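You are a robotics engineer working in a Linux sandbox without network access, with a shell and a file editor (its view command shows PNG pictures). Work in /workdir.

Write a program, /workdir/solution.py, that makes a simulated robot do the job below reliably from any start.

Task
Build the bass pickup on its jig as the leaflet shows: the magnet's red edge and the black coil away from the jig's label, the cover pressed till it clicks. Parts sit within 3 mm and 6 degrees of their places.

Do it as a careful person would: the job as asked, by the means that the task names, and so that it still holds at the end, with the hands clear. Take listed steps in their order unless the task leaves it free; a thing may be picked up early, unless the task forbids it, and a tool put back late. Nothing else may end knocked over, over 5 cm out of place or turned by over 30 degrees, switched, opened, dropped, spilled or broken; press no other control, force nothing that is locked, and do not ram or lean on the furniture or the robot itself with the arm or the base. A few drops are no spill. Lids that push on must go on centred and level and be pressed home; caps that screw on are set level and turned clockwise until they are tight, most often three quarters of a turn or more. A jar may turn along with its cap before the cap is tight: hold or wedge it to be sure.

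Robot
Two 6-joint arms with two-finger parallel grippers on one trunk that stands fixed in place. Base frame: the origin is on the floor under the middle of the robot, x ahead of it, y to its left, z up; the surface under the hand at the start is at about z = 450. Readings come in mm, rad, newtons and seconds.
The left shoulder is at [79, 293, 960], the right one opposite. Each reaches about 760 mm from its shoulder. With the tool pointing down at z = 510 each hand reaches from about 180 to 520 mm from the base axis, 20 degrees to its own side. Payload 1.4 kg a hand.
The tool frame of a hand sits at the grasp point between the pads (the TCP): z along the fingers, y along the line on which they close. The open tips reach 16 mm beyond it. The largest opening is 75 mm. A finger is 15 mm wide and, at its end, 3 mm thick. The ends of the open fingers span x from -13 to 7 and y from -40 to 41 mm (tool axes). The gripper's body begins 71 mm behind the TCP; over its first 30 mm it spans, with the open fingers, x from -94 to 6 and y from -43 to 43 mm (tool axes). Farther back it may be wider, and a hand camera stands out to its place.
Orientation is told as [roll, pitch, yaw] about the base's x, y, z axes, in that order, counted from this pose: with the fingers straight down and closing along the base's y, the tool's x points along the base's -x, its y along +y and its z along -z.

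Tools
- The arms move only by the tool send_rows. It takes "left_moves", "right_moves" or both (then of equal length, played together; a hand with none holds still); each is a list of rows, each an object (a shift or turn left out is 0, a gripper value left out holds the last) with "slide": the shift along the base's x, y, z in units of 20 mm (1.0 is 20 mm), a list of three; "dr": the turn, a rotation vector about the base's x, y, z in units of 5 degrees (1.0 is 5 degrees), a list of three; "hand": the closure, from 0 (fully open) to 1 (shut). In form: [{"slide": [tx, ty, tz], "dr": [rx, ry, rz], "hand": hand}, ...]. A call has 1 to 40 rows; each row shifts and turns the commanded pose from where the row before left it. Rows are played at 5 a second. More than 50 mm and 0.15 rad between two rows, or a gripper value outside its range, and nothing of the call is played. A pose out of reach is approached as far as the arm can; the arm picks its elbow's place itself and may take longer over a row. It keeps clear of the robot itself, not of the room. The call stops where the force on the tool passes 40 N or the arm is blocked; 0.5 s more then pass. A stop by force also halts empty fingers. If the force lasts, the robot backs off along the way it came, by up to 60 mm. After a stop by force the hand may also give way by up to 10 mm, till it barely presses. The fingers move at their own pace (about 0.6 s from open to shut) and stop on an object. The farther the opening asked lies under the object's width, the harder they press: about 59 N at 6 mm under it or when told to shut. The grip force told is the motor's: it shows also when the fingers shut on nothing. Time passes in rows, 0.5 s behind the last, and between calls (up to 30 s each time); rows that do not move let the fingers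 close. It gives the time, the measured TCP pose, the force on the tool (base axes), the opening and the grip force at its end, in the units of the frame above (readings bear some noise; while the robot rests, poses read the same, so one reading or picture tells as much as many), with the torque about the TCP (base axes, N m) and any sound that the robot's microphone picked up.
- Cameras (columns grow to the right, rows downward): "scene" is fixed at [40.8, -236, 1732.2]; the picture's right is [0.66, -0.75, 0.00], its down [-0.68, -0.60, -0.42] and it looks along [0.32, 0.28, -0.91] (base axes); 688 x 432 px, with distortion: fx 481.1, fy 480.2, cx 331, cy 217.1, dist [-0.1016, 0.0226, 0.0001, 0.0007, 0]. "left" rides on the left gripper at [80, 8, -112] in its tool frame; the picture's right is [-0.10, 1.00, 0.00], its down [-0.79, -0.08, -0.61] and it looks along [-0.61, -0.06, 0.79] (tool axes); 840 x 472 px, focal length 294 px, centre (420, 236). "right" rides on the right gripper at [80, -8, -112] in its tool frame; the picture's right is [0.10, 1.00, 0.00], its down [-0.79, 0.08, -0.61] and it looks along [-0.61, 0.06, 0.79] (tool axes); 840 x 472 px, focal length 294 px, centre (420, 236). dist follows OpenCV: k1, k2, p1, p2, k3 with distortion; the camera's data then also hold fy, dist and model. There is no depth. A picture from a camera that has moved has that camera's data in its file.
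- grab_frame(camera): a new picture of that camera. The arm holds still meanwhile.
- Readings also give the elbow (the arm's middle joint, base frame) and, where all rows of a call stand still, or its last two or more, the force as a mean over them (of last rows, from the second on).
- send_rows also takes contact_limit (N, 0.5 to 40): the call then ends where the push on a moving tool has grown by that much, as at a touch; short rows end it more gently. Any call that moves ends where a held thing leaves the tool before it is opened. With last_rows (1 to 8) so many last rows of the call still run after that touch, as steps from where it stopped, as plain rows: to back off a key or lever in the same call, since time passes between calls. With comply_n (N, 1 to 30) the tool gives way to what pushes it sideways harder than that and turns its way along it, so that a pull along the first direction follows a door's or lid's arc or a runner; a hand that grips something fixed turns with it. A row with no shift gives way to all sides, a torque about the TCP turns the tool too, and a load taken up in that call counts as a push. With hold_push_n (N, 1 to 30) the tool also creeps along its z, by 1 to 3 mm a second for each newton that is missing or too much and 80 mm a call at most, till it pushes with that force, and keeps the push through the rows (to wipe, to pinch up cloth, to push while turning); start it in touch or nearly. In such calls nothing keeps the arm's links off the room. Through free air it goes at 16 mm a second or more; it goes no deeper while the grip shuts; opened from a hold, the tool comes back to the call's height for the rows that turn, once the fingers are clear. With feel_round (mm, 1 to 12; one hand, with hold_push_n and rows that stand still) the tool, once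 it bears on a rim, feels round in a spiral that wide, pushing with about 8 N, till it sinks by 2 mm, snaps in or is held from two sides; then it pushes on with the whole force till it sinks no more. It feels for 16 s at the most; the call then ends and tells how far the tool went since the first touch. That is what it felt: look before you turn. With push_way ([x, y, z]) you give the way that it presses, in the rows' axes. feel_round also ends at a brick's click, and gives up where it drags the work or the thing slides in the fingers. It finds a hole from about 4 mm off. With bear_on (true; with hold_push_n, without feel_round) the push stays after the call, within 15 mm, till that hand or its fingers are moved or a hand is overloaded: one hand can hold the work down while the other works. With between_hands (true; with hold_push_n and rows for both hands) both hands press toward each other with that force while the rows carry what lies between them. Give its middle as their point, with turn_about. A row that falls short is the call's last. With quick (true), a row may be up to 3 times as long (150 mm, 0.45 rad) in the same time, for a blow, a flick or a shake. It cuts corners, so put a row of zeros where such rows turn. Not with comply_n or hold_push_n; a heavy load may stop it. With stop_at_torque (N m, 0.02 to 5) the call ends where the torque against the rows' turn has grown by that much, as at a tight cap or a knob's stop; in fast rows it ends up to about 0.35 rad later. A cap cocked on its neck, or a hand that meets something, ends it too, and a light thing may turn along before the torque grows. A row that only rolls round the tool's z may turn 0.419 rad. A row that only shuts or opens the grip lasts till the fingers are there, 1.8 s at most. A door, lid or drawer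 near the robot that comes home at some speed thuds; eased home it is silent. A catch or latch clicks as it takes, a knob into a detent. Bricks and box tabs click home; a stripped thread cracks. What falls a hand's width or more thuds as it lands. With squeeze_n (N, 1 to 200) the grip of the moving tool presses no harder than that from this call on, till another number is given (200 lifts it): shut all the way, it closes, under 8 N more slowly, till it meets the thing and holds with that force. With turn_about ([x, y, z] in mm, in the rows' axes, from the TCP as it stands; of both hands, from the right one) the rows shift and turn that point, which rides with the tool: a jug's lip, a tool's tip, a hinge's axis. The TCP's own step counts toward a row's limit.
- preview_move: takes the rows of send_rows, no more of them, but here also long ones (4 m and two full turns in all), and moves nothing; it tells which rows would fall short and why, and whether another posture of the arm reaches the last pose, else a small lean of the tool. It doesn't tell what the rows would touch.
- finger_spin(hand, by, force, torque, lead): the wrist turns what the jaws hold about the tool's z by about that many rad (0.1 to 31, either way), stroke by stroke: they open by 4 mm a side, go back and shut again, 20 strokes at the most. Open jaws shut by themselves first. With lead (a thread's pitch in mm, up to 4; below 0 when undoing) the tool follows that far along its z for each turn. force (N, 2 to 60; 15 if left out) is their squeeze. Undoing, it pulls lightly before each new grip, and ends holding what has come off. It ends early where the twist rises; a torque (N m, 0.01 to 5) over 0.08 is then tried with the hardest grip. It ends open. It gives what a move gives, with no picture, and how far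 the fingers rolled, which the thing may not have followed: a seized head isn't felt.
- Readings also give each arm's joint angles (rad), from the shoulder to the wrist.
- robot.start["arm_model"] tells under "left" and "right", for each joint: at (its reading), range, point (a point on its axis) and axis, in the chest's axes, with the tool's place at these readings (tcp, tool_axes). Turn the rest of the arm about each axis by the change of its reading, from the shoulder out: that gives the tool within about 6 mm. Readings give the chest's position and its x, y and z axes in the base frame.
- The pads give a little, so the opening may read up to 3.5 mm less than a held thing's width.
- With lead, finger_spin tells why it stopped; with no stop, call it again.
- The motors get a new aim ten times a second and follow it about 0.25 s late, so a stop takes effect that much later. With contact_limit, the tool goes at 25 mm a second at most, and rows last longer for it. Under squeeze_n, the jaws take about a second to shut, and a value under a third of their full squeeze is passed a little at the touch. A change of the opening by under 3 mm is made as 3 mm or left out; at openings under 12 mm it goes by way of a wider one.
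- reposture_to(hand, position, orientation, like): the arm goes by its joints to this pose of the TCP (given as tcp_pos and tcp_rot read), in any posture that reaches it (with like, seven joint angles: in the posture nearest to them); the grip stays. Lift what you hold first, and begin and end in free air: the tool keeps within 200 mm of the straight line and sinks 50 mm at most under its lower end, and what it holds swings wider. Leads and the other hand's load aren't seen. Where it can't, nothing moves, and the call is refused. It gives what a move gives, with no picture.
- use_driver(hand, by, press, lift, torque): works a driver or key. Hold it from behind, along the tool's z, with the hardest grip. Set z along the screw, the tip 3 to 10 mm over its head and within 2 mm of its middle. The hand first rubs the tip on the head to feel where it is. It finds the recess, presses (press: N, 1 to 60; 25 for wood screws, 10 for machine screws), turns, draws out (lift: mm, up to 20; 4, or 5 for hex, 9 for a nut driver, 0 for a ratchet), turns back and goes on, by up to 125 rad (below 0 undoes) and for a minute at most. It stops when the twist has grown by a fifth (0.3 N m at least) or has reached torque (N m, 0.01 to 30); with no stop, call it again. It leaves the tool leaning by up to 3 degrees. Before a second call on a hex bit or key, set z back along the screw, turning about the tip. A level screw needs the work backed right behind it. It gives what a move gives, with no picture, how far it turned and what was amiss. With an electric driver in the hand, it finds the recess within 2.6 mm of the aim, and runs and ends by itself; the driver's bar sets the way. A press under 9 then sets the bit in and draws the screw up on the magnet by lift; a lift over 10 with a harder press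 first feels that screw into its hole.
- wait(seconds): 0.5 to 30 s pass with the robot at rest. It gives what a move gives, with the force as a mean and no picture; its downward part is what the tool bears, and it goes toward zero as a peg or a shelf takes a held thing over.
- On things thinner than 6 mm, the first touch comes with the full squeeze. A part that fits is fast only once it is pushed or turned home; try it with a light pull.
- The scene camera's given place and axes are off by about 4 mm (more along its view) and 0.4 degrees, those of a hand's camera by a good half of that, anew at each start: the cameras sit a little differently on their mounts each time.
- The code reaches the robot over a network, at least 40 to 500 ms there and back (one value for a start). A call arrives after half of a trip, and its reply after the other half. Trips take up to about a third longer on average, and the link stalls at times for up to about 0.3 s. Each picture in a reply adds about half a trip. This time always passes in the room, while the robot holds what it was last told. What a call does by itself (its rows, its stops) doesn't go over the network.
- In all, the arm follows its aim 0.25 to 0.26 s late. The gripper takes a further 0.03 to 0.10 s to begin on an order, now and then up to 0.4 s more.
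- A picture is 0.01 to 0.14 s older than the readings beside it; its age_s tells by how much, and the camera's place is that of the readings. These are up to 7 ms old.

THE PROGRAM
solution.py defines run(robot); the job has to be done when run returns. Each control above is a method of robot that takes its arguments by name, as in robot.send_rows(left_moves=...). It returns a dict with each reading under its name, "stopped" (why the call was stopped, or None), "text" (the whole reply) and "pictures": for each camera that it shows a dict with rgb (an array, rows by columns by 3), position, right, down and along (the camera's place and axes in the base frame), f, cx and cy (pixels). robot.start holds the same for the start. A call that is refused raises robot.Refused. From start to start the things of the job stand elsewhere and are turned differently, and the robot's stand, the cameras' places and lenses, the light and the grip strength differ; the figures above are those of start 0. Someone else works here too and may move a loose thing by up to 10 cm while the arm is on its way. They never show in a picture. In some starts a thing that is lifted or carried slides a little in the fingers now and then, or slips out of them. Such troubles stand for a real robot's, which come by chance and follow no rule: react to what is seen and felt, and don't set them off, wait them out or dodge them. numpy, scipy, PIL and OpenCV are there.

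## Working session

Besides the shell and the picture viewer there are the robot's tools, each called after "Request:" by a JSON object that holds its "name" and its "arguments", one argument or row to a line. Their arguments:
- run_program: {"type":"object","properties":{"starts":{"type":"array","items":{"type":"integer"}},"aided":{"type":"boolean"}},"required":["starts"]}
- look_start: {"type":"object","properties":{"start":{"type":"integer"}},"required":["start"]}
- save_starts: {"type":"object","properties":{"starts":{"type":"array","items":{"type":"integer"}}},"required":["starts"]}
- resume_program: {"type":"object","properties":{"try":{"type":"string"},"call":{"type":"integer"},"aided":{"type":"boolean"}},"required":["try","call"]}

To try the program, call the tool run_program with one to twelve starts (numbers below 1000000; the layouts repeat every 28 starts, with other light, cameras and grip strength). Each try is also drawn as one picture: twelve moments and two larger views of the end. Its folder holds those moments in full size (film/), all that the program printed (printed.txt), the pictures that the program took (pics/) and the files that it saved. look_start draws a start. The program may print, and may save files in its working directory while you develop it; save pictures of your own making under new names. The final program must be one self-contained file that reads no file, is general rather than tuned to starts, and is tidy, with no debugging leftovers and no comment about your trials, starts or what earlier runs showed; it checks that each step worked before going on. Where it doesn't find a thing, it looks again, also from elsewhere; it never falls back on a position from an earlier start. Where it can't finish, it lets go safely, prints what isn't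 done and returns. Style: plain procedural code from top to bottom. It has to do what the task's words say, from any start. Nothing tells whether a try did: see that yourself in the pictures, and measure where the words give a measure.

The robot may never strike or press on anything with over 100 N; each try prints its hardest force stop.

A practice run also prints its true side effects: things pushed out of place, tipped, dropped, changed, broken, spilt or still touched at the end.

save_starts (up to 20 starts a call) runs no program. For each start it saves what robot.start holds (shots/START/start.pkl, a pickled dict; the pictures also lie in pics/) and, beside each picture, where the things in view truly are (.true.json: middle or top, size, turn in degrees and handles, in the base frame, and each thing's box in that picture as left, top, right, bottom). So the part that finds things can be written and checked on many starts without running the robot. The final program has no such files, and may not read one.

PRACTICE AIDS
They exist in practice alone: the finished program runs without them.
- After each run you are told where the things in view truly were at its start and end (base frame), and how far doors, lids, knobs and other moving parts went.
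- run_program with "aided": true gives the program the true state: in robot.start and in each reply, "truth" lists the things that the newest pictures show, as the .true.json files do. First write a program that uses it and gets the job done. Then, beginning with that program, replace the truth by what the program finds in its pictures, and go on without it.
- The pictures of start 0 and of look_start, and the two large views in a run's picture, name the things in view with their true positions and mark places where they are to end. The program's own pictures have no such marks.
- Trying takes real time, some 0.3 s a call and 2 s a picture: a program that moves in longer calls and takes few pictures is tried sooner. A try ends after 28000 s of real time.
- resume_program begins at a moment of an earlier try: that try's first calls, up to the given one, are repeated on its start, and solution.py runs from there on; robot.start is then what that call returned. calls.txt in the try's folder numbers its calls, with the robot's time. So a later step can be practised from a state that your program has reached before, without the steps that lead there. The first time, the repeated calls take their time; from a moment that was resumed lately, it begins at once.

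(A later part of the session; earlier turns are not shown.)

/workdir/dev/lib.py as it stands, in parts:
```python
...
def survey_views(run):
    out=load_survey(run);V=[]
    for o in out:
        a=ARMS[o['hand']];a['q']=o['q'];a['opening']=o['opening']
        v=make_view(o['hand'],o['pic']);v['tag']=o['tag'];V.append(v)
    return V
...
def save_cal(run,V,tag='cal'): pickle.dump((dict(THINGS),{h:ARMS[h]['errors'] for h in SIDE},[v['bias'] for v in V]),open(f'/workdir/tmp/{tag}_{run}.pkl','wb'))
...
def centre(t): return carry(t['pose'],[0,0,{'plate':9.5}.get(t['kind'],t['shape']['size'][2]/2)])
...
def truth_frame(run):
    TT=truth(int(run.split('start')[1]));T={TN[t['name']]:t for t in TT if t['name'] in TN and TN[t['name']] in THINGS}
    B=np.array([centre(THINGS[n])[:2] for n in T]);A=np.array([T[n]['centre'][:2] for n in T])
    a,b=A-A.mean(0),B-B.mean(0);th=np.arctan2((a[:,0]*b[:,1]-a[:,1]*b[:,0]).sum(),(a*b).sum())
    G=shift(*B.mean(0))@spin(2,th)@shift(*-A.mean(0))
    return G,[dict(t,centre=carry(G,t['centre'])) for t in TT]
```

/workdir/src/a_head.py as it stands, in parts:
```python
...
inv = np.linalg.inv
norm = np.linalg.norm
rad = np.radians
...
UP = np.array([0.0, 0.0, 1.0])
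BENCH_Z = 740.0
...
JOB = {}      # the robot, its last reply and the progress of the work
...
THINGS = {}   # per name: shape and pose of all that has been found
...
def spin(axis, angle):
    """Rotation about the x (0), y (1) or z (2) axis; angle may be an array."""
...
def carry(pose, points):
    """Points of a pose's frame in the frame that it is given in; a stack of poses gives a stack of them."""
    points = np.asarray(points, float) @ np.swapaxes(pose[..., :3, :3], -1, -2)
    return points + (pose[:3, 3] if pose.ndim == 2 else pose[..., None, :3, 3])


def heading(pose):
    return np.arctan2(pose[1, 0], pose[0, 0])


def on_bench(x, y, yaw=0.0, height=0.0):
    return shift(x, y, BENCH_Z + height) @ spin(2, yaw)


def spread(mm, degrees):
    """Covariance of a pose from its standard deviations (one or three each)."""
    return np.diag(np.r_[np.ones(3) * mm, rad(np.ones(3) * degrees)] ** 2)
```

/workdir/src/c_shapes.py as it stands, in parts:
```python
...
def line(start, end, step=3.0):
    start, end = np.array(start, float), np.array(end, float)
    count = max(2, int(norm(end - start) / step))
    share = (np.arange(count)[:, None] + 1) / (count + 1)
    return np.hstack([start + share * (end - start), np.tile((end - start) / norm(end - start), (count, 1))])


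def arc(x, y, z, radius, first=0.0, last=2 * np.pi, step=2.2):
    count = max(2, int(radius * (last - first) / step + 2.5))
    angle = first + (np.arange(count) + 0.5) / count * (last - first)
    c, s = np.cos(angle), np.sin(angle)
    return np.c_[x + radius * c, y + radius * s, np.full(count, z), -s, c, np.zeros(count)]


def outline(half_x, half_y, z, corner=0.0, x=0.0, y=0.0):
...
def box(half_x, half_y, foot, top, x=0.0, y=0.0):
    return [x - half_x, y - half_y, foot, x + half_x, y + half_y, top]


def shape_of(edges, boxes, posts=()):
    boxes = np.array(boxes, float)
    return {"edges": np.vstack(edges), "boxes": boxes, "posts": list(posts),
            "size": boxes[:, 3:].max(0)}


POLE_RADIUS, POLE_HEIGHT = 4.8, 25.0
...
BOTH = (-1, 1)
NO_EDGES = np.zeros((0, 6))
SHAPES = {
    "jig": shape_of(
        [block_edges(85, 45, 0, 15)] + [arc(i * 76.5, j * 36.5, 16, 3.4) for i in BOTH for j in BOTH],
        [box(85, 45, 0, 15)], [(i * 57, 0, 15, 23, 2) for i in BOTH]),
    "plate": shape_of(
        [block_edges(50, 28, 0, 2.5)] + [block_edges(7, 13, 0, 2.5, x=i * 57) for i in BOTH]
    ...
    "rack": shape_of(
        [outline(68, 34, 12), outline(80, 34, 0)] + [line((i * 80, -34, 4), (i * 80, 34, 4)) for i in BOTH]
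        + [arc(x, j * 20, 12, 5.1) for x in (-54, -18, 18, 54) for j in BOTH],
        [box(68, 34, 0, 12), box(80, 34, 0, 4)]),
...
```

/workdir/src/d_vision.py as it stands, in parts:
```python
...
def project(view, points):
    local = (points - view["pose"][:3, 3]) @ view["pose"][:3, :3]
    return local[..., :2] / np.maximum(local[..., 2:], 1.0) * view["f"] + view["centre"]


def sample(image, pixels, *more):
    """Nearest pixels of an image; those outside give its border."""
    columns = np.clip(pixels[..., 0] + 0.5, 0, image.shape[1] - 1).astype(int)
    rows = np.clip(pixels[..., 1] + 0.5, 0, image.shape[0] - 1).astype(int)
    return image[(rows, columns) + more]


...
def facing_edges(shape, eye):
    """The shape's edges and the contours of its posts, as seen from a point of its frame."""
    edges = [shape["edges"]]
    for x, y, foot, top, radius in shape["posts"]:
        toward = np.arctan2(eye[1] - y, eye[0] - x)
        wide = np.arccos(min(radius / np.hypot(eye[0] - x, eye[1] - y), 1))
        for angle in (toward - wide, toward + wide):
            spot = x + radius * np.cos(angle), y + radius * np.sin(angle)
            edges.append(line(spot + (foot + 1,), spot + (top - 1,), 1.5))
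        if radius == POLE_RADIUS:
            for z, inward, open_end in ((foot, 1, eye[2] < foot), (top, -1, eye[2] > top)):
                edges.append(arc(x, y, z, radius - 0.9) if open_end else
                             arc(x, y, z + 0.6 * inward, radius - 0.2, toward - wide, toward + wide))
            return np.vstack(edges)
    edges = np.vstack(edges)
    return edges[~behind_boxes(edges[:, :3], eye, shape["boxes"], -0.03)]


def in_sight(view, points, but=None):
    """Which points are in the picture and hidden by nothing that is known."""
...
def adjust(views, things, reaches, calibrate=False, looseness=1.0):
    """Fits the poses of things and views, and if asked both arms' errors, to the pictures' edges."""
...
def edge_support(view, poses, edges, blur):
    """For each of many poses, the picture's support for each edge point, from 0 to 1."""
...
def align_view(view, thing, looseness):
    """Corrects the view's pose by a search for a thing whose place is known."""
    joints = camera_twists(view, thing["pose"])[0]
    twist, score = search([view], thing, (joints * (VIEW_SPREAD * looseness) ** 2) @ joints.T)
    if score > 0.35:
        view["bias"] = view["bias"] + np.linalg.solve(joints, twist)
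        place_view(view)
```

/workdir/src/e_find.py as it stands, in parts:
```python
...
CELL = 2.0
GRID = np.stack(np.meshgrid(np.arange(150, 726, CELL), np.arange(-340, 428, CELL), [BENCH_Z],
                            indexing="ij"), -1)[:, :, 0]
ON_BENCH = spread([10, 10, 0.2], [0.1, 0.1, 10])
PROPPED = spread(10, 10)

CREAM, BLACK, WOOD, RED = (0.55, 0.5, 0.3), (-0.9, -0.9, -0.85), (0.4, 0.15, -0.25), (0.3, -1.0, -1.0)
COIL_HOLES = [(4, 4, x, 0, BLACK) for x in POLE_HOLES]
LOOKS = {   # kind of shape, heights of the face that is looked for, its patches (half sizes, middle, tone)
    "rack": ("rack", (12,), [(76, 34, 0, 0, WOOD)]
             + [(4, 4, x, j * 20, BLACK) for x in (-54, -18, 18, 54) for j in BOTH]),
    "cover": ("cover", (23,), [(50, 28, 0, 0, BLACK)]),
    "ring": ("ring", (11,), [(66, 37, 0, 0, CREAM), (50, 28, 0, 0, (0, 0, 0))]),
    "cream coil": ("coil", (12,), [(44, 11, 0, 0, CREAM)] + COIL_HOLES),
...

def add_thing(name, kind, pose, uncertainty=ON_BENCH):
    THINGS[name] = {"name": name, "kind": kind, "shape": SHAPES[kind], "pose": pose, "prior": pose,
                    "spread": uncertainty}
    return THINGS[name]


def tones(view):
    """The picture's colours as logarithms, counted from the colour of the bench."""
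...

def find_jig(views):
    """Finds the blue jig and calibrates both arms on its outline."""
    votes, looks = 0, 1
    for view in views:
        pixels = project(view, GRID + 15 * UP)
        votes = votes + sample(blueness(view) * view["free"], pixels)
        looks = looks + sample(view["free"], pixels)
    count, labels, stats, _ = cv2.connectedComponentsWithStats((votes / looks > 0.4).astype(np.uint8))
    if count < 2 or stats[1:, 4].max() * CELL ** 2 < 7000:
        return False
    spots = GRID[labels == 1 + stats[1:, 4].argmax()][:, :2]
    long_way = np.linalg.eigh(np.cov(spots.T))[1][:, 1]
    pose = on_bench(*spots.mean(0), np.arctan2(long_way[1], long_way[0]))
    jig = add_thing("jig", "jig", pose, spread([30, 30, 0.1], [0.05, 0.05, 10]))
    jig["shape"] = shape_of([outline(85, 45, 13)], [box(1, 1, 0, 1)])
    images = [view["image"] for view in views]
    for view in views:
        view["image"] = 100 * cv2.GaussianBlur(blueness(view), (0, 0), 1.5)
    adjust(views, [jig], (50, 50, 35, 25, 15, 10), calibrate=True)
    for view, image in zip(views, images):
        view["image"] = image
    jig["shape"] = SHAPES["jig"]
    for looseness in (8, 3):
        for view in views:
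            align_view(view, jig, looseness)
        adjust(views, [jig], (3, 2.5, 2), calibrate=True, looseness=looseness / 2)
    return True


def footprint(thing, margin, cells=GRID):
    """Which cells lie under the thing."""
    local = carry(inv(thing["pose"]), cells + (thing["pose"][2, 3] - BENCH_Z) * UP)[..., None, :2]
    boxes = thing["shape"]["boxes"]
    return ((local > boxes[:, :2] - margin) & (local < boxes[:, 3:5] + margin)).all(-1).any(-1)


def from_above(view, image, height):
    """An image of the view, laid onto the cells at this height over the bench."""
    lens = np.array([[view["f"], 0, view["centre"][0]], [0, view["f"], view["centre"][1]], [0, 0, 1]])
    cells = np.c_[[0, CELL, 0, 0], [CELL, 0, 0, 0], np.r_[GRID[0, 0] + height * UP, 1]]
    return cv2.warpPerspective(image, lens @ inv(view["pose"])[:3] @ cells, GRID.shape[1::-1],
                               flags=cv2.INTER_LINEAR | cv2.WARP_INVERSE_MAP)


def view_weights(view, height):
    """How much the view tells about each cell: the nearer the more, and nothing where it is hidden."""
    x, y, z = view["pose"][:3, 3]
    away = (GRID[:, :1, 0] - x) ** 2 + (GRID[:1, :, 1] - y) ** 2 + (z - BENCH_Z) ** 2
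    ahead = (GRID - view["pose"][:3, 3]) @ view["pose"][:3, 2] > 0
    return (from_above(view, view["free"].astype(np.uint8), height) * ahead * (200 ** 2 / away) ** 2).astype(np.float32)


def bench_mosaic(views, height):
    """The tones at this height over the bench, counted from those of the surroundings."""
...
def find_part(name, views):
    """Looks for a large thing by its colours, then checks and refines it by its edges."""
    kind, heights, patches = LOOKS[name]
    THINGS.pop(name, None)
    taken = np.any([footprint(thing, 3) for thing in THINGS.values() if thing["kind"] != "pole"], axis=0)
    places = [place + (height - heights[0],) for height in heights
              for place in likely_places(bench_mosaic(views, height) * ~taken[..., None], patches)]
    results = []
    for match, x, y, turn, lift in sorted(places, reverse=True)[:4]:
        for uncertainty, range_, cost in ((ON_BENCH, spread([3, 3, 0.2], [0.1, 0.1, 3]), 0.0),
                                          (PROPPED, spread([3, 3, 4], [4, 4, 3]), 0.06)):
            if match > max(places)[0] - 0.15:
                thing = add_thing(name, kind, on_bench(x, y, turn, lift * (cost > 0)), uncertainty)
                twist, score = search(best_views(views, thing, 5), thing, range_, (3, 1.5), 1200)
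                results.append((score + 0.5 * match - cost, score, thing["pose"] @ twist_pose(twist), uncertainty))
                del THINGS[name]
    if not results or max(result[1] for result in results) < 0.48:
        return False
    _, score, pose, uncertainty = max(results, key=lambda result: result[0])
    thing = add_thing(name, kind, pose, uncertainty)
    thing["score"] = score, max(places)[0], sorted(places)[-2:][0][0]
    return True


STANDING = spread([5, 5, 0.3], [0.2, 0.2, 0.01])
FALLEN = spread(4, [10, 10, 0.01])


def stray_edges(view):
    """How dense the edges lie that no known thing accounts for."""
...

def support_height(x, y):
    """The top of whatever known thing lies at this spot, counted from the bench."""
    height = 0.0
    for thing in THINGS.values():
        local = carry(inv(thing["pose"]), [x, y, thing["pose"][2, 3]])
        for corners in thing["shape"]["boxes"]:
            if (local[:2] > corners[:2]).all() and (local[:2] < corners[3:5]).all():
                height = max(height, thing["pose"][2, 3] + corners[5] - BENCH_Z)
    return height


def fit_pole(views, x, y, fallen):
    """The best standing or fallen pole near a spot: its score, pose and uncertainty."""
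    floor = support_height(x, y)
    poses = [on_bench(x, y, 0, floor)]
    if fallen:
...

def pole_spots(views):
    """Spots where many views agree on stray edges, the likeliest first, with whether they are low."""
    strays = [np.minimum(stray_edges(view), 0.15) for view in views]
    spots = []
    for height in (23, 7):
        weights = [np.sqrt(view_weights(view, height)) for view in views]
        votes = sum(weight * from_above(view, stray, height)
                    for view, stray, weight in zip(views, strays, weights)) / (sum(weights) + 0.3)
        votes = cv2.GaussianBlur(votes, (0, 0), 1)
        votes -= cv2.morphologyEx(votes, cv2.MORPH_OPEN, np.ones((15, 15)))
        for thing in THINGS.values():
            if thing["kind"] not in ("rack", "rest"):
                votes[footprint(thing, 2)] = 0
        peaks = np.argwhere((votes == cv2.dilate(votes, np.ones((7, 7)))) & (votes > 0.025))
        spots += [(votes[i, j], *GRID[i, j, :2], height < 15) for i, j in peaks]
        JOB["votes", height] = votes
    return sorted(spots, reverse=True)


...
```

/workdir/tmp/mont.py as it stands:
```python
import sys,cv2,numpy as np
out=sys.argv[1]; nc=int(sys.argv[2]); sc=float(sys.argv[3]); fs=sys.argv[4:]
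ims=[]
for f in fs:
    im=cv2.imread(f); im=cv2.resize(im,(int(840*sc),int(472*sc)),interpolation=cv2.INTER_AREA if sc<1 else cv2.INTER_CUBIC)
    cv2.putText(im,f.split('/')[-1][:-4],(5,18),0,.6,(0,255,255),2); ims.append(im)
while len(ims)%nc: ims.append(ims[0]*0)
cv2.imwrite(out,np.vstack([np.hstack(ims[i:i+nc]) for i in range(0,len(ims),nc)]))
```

View /workdir/tmp/a.png

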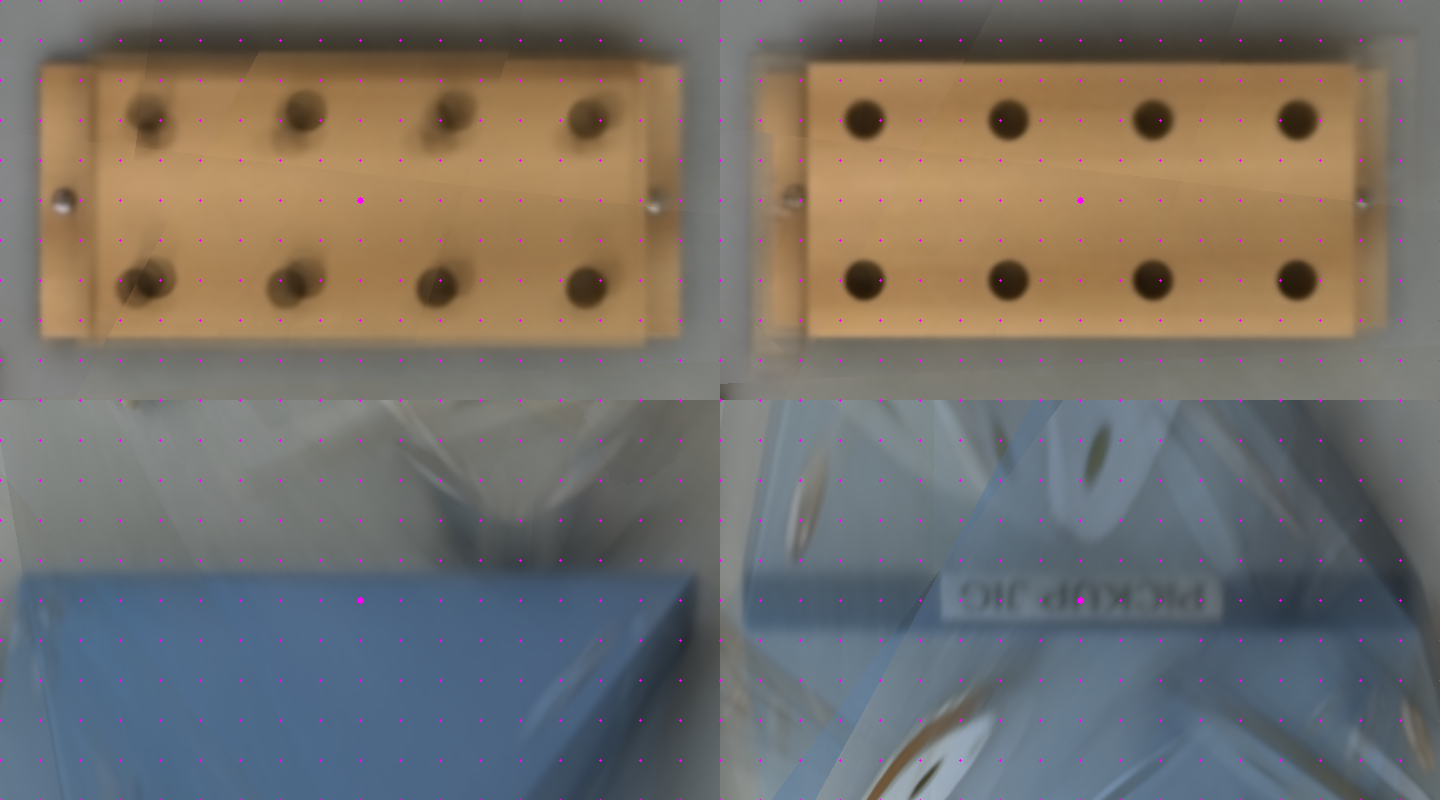

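```bash
cd /workdir && python - <<'EOF'
p='src/e_find.py';s=open(p).read()
s=s.replace('np.arange(150, 726, CELL)','np.arange(150, 790, CELL)')
s=s.replace('''PROPPED = spread(10, 10)
''','''PROPPED = spread(10, 10)
STANDING = spread([5, 5, 0.3], [0.2, 0.2, 0.01])
FALLEN = spread(4, [10, 10, 0.01])
KNOWN = spread(0.25, 0.15)
''')
s=s.replace('''def add_thing(name, kind, pose, uncertainty=ON_BENCH):
    THINGS[name] = {"name": name, "kind": kind, "shape": SHAPES[kind], "pose": pose, "prior": pose,
                    "spread": uncertainty}
    return THINGS[name]
''','''def add_thing(name, kind, pose, freedom=ON_BENCH):
    """Notes a thing; its freedom is the covariance of the ways in which it can lie otherwise."""
    THINGS[name] = {"name": name, "kind": kind, "shape": SHAPES[kind], "pose": pose, "prior": pose,
                    "spread": freedom, "freedom": freedom, "loose": kind in GRIPS}
    return THINGS[name]


def settle(thing):
    thing.update(prior=thing["pose"], spread=KNOWN)
''')
s=s.replace('''    pose = on_bench(*spots.mean(0), np.arctan2(long_way[1], long_way[0]))
''','''    pose = on_bench(*spots.mean(0), np.arctan2(long_way[1], long_way[0]) % np.pi - np.pi)
''')
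s=s.replace('''looseness=looseness / 2)
    return True
''','''looseness=looseness / 2)
    if not label_in_front(views, jig):
        jig["pose"] = jig["prior"] = jig["pose"] @ spin(2, np.pi)
    return True
''')
s=s.replace('''def find_jig(views):
    """Finds the blue jig and calibrates both arms on its outline."""
''','''def label_in_front(views, jig):
    """Whether the jig's face at -y is paler in its middle than toward its ends."""
    along = np.arange(-78, 79, 3.0)
    points = carry(jig["pose"], np.c_[along, np.full(len(along), -45), np.full(len(along), 7)])
    paler = []
    for view in views:
        eye = carry(inv(jig["pose"]), view["pose"][:3, 3])
        if eye[1] + 45 < -0.4 * norm(eye) and in_sight(view, points, jig).mean() > 0.7:
            red = sample(tones(view), project(view, points))[:, 0]
            paler.append(np.percentile(red[abs(along) < 33], 70) - np.median(red[abs(along) > 42]))
    return not paler or np.median(paler) > 0.1


def find_jig(views):
    """Finds the blue jig and calibrates both arms on its outline. The label ends up at the jig's -y."""
''')
s=s.replace('''    thing = add_thing(name, kind, pose, uncertainty)
    thing["score"] = score, max(places)[0], sorted(places)[-2:][0][0]
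    return True


STANDING = spread([5, 5, 0.3], [0.2, 0.2, 0.01])
FALLEN = spread(4, [10, 10, 0.01])
''','''    add_thing(name, kind, pose, uncertainty)["score"] = score
    return True


def find_leaflet(mosaic):
    """The foot of the leaflet is the long straight edge behind the jig where the bench turns white."""
    rise = cv2.Sobel(mosaic.mean(2), -1, 1, 0, ksize=5)
    x, y = THINGS["jig"]["pose"][:2, 3]
    along = np.arange(-150, 150, 4.0)
    feet = []
    for turn in rad(np.arange(-15, 15.1, 0.5)):
        for foot in np.arange(x + 130, GRID[-1, 0, 0], CELL):
            cells = (np.c_[y + along, foot - along * np.tan(turn)] - GRID[0, 0, 1::-1]) / CELL
            feet.append((np.percentile(sample(rise, cells), 30), foot, turn))
    strength, foot, turn = max(feet)
    if strength > 1.5:
        settle(add_thing("leaflet", "leaflet", on_bench(foot - 8, y, turn) @ spin(1, rad(22))))
''')
s=s[:s.index('def pole_spots(')]+'''def stray_votes(views, height):
    """How well the views agree, for each cell at this height, on edges that belong to nothing known."""
    weights = [np.sqrt(view_weights(view, height)) for view in views]
    votes = sum(weight * from_above(view, np.minimum(stray_edges(view), 0.15), height)
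                for view, weight in zip(views, weights)) / (sum(weights) + 0.3)
    votes = cv2.GaussianBlur(votes, (0, 0), 1)
    votes -= cv2.morphologyEx(votes, cv2.MORPH_OPEN, np.ones((15, 15)))
    for thing in THINGS.values():
        if thing["kind"] not in ("rack", "rest", "jig"):
            votes[footprint(thing, 2)] = 0
    return votes


def standing_votes(views, cells):
    """How well the views show a standing pole on each of the cells."""
    edges = facing_edges(SHAPES["pole"], np.array([150, 0, 200]))[::2]
    spots = GRID[cells] + support_height(GRID[cells])[:, None] * UP
    total, weights = np.zeros(len(spots)), np.full(len(spots), 0.3)
    for view in views:
        weight = np.sqrt(view_weights(view, 15))[cells]
        seen = weight > 0.15
        toward = view["pose"][:3, 3] - spots[seen]
        poses = spin(2, np.arctan2(toward[:, 1], toward[:, 0]))
        poses[:, :3, 3] = spots[seen]
        total[seen] += weight[seen] * edge_support(view, poses, edges, 1.5).mean(1)
        weights[seen] += weight[seen]
    votes = np.zeros(GRID.shape[:2])
    votes[cells] = total / weights
    return votes


def best_cells(votes, least, count):
    peaks = np.argwhere((votes == cv2.dilate(votes, np.ones((9, 9)))) & (votes > least))
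    return [GRID[i, j] for i, j in sorted(peaks, key=lambda peak: -votes[tuple(peak)])[:count]]


def loose_poles():
    return [thing for thing in THINGS.values() if thing["kind"] == "pole" and thing["loose"]]


def note_poles(fits, least, wanted):
    """Adds the best of the fitted poles until as many as wanted are known."""
    for score, pose, freedom in sorted(fits, key=lambda fit: -fit[0]):
        middle = carry(pose, [0, 0, 12.5])
        apart = [norm(carry(pole["pose"], [0, 0, 12.5]) - middle) for pole in loose_poles()]
        if score > least and len(apart) < wanted and min(apart, default=99) > 9:
            name = next(f"pole {k}" for k in range(1, 99) if f"pole {k}" not in THINGS)
            add_thing(name, "pole", pose, freedom)["score"] = score


def find_poles(views, wanted):
    """Looks for standing poles first, and for fallen ones if some are missing."""
    cells = (stray_votes(views, 23) > 0.012) & JOB["bench"]
    fits = [fit_pole(views, spot, False) for spot in best_cells(standing_votes(views, cells), 0.1, wanted + 6)]
    note_poles(fits, 0.36, wanted)
    if len(loose_poles()) < wanted:
        spots = best_cells(stray_votes(views, 7) * JOB["bench"], 0.025, 24)
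        note_poles(fits + [fit_pole(views, spot, True) for spot in spots], 0.24, wanted)


def map_bench(views):
    """Notes the cells that show bare bench, those around and between them, and the leaflet."""
    mosaic = bench_mosaic(views, 0)
    find_leaflet(mosaic)
    bare = (abs(mosaic).max(2) < 0.16) & (mosaic != 0).any(2)
    if "leaflet" in THINGS:
        bare &= (GRID - THINGS["leaflet"]["pose"][:3, 3]) @ THINGS["leaflet"]["pose"][:3, 0] < 0
    JOB["bare"] = cv2.morphologyEx(bare.astype(np.uint8), cv2.MORPH_OPEN, np.ones((5, 5))) > 0
    JOB["bench"] = cv2.morphologyEx(JOB["bare"].astype(np.uint8), cv2.MORPH_CLOSE, np.ones((71, 71))) > 0


def find_everything(views):
    """Finds the jig, the fixtures and all parts that are not built in yet. Tells whether there is a jig."""
    for thing in [thing for thing in THINGS.values() if thing["loose"]]:
        del THINGS[thing["name"]]
    if "jig" in THINGS:
        for view in views:
            align_view(view, THINGS["jig"], 3)
    elif not find_jig(views):
        return False
    for name in LOOKS:
        if name not in THINGS:
            find_part(name, views)
    adjust(views, list(THINGS.values()), (3, 2, 1.5), calibrate=True)
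    map_bench(views)
    find_poles(views, 8 - sum(thing["kind"] == "pole" for thing in THINGS.values()))
    for thing in THINGS.values():
        settle(thing)
    return True


'''
s=s.replace('''def support_height(x, y):
    """The top of whatever known thing lies at this spot, counted from the bench."""
    height = 0.0
    for thing in THINGS.values():
        local = carry(inv(thing["pose"]), [x, y, thing["pose"][2, 3]])
        for corners in thing["shape"]["boxes"]:
            if (local[:2] > corners[:2]).all() and (local[:2] < corners[3:5]).all():
                height = max(height, thing["pose"][2, 3] + corners[5] - BENCH_Z)
    return height


def fit_pole(views, x, y, fallen):
    """The best standing or fallen pole near a spot: its score, pose and uncertainty."""
    floor = support_height(x, y)
''','''def support_height(spots):
    """The top of the fixtures at these spots of the bench, counted from the bench."""
    heights = np.zeros(len(spots))
    for thing in [THINGS[name] for name in ("jig", "rack", "rest") if name in THINGS]:
        local = carry(inv(thing["pose"]), spots)[:, None, :2]
        boxes = thing["shape"]["boxes"]
        over = ((local > boxes[:, :2]) & (local < boxes[:, 3:5])).all(2)
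        heights = np.maximum(heights, (over * boxes[:, 5]).max(1))
    return heights


def fit_pole(views, spot, fallen):
    """The best standing or fallen pole near a spot: its score, pose and freedom."""
    x, y, floor = spot[0], spot[1], support_height(spot[None])[0]
''')
s=s.replace('''    THINGS.pop(name, None)
    taken =''','''    taken =''')
open(p,'w').write(s)

p='src/c_shapes.py';s=open(p).read()
s=s.replace('''        [outline(68, 34, 12), outline(80, 34, 0)] + [line((i * 80, -34, 4), (i * 80, 34, 4)) for i in BOTH]
        + [arc(x, j * 20, 12, 5.1) for x in (-54, -18, 18, 54) for j in BOTH],''','''        [outline(68, 34, 12), outline(80, 34, 0)] + [outline(6, 34, 4, x=i * 74) for i in BOTH]
        + [arc(i * 74, 0, 5, 3.2) for i in BOTH] + [arc(x, j * 20, 12, 5.1) for x in (-54, -18, 18, 54) for j in BOTH],''')
s=s.rstrip()[:-1]+'''    "leaflet": shape_of([NO_EDGES], [box(5, 240, 0, 330, x=5)]),
}

# How parts are gripped: points between the fingertips, the fingers' heading there, the width, a cost.
GRIPS = {
    "plate": [(x, 0, 4.5, 0, 48, (x / 22) ** 2) for x in (-32, -20, -10, 0, 10, 20, 32)],
    "magnet": [(x, 0, 2, 0, 13, (x / 14) ** 2) for x in (-28, -19, -10, -4, 0, 4, 10, 19, 28)],
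    "coil": [(x, 0, z, 0, 23, (x / 22) ** 2 + z / 10) for x in (-32, -20, -10, 0, 10, 20, 32) for z in (2.5, 7)],
    "pole": [(0, 0, 14.5, 0, 2 * POLE_RADIUS, 0)],
    "cover": [(x, 0, z, 0, 56, (x / 22) ** 2 + z / 10) for x in (-36, -22, -10, 0, 10, 22, 36) for z in (7, 15)],
    "ring": [(x, j * 32.75, z, 0, 8.5, (x / 22) ** 2 + z / 10)
             for x in (-36, -22, -10, 0, 10, 22, 36) for j in BOTH for z in (2, 6)]
    + [(i * 58.25, y, 2, np.pi / 2, 15.5, 1 + (y / 22) ** 2) for i in BOTH for y in (-14, 0, 14)],
}


'''
open(p,'w').write(s)
p='src/d_vision.py';s=open(p).read()
s=s.replace('''    edges = np.vstack(edges)
    return edges[~behind''','''    edges = np.vstack(edges)
    return edges[~behind''')
open(p,'w').write(s.rstrip()+'\n\n\n')
p='src/a_head.py';s=open(p).read();open(p,'w').write(s.rstrip()+'\n\n\n')
EOF
cat > tmp/t.py <<'EOF'
import sys;sys.path.insert(0,'dev')
from lib import *
ims=[]
for run in sys.argv[1:]:
    V=survey_views(run);t0=time.time();find_everything(V);pickle.dump(dict(JOB,robot=None),open(f'tmp/job_{run}.pkl','wb'));save_cal(run,V,'all')
    G,T=truth_frame(run);P=np.array([t['centre'] for t in T if t['name']=='pole piece'])
    print(run,round(time.time()-t0),'jig',np.degrees(heading(THINGS['jig']['pose'])).round(),{n[:7]:round(float(t['score']),2) for n,t in THINGS.items() if 'score' in t and t['kind']!='pole'},THINGS.get('leaflet',{'pose':np.eye(4)})['pose'][:2,3])
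    print('  ',[(round(float(t['score']),2),round(float(norm(P-centre(t),axis=1).min()),1)) for t in loose_poles()])
    im=np.dstack([JOB['bare']*255,JOB['bench']*120,JOB['bench']*0]).astype(np.uint8)
    for t in THINGS.values(): im[footprint(t,0),2]=255
    cv2.imwrite(f'tmp/m_{run}.png',im[::-1,::-1])
EOF
(python tmp/t.py 010_start0 011_start1 011_start16 > tmp/o1 2>&1 & python tmp/t.py 011_start21 011_start12 > tmp/o2 2>&1; wait); cat tmp/o1 tmp/o2; python tmp/mont.py tmp/a.png 3 1 tmp/m_0*.png
```

```text
010_start0 44 jig -88.0 {'rack': 0.75, 'cover': 0.77, 'ring': 0.79, 'cream c': 0.67, 'black c': 0.76, 'magnet': 0.78, 'plate': 0.72, 'rest': 0.74} [0. 0.]
   [(0.52, 0.7), (0.51, 0.5), (0.5, 0.7), (0.46, 0.5), (0.44, 0.5), (0.43, 1.0), (0.41, 0.5), (0.41, 1.1)]
011_start1 53 jig -89.0 {'rack': 0.68, 'cover': 0.74, 'ring': 0.74, 'cream c': 0.67, 'black c': 0.75, 'magnet': 0.79, 'plate': 0.63, 'rest': 0.73} [0. 0.]
   [(0.51, 0.7), (0.51, 0.6), (0.49, 0.6), (0.43, 0.7), (0.42, 0.8), (0.41, 0.6), (0.39, 0.6), (0.36, 166.9)]
011_start16 51 jig -87.0 {'rack': 0.74, 'cover': 0.65, 'ring': 0.77, 'cream c': 0.66, 'black c': 0.7, 'magnet': 0.77, 'plate': 0.73} [0. 0.]
   [(0.55, 0.4), (0.5, 1.0), (0.44, 1.3), (0.41, 0.6), (0.4, 1.1), (0.43, 210.5), (0.38, 1.4), (0.36, 78.4)]
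011_start21 62 jig -90.0 {'rack': 0.75, 'cover': 0.72, 'ring': 0.8, 'cream c': 0.64, 'black c': 0.69, 'magnet': 0.8, 'plate': 0.75, 'rest': 0.76} [0. 0.]
   [(0.53, 0.7), (0.52, 0.9), (0.52, 0.7), (0.5, 0.7), (0.46, 0.9), (0.44, 0.8), (0.39, 1.2), (0.49, 0.2)]
011_start12 56 jig -91.0 {'rack': 0.77, 'cover': 0.78, 'ring': 0.78, 'cream c': 0.69, 'black c': 0.67, 'magnet': 0.84, 'plate': 0.77} [0. 0.]
   [(0.59, 0.6), (0.55, 0.8), (0.53, 0.7), (0.45, 0.8), (0.44, 0.6), (0.43, 0.8), (0.43, 0.6), (0.37, 169.8)]
```

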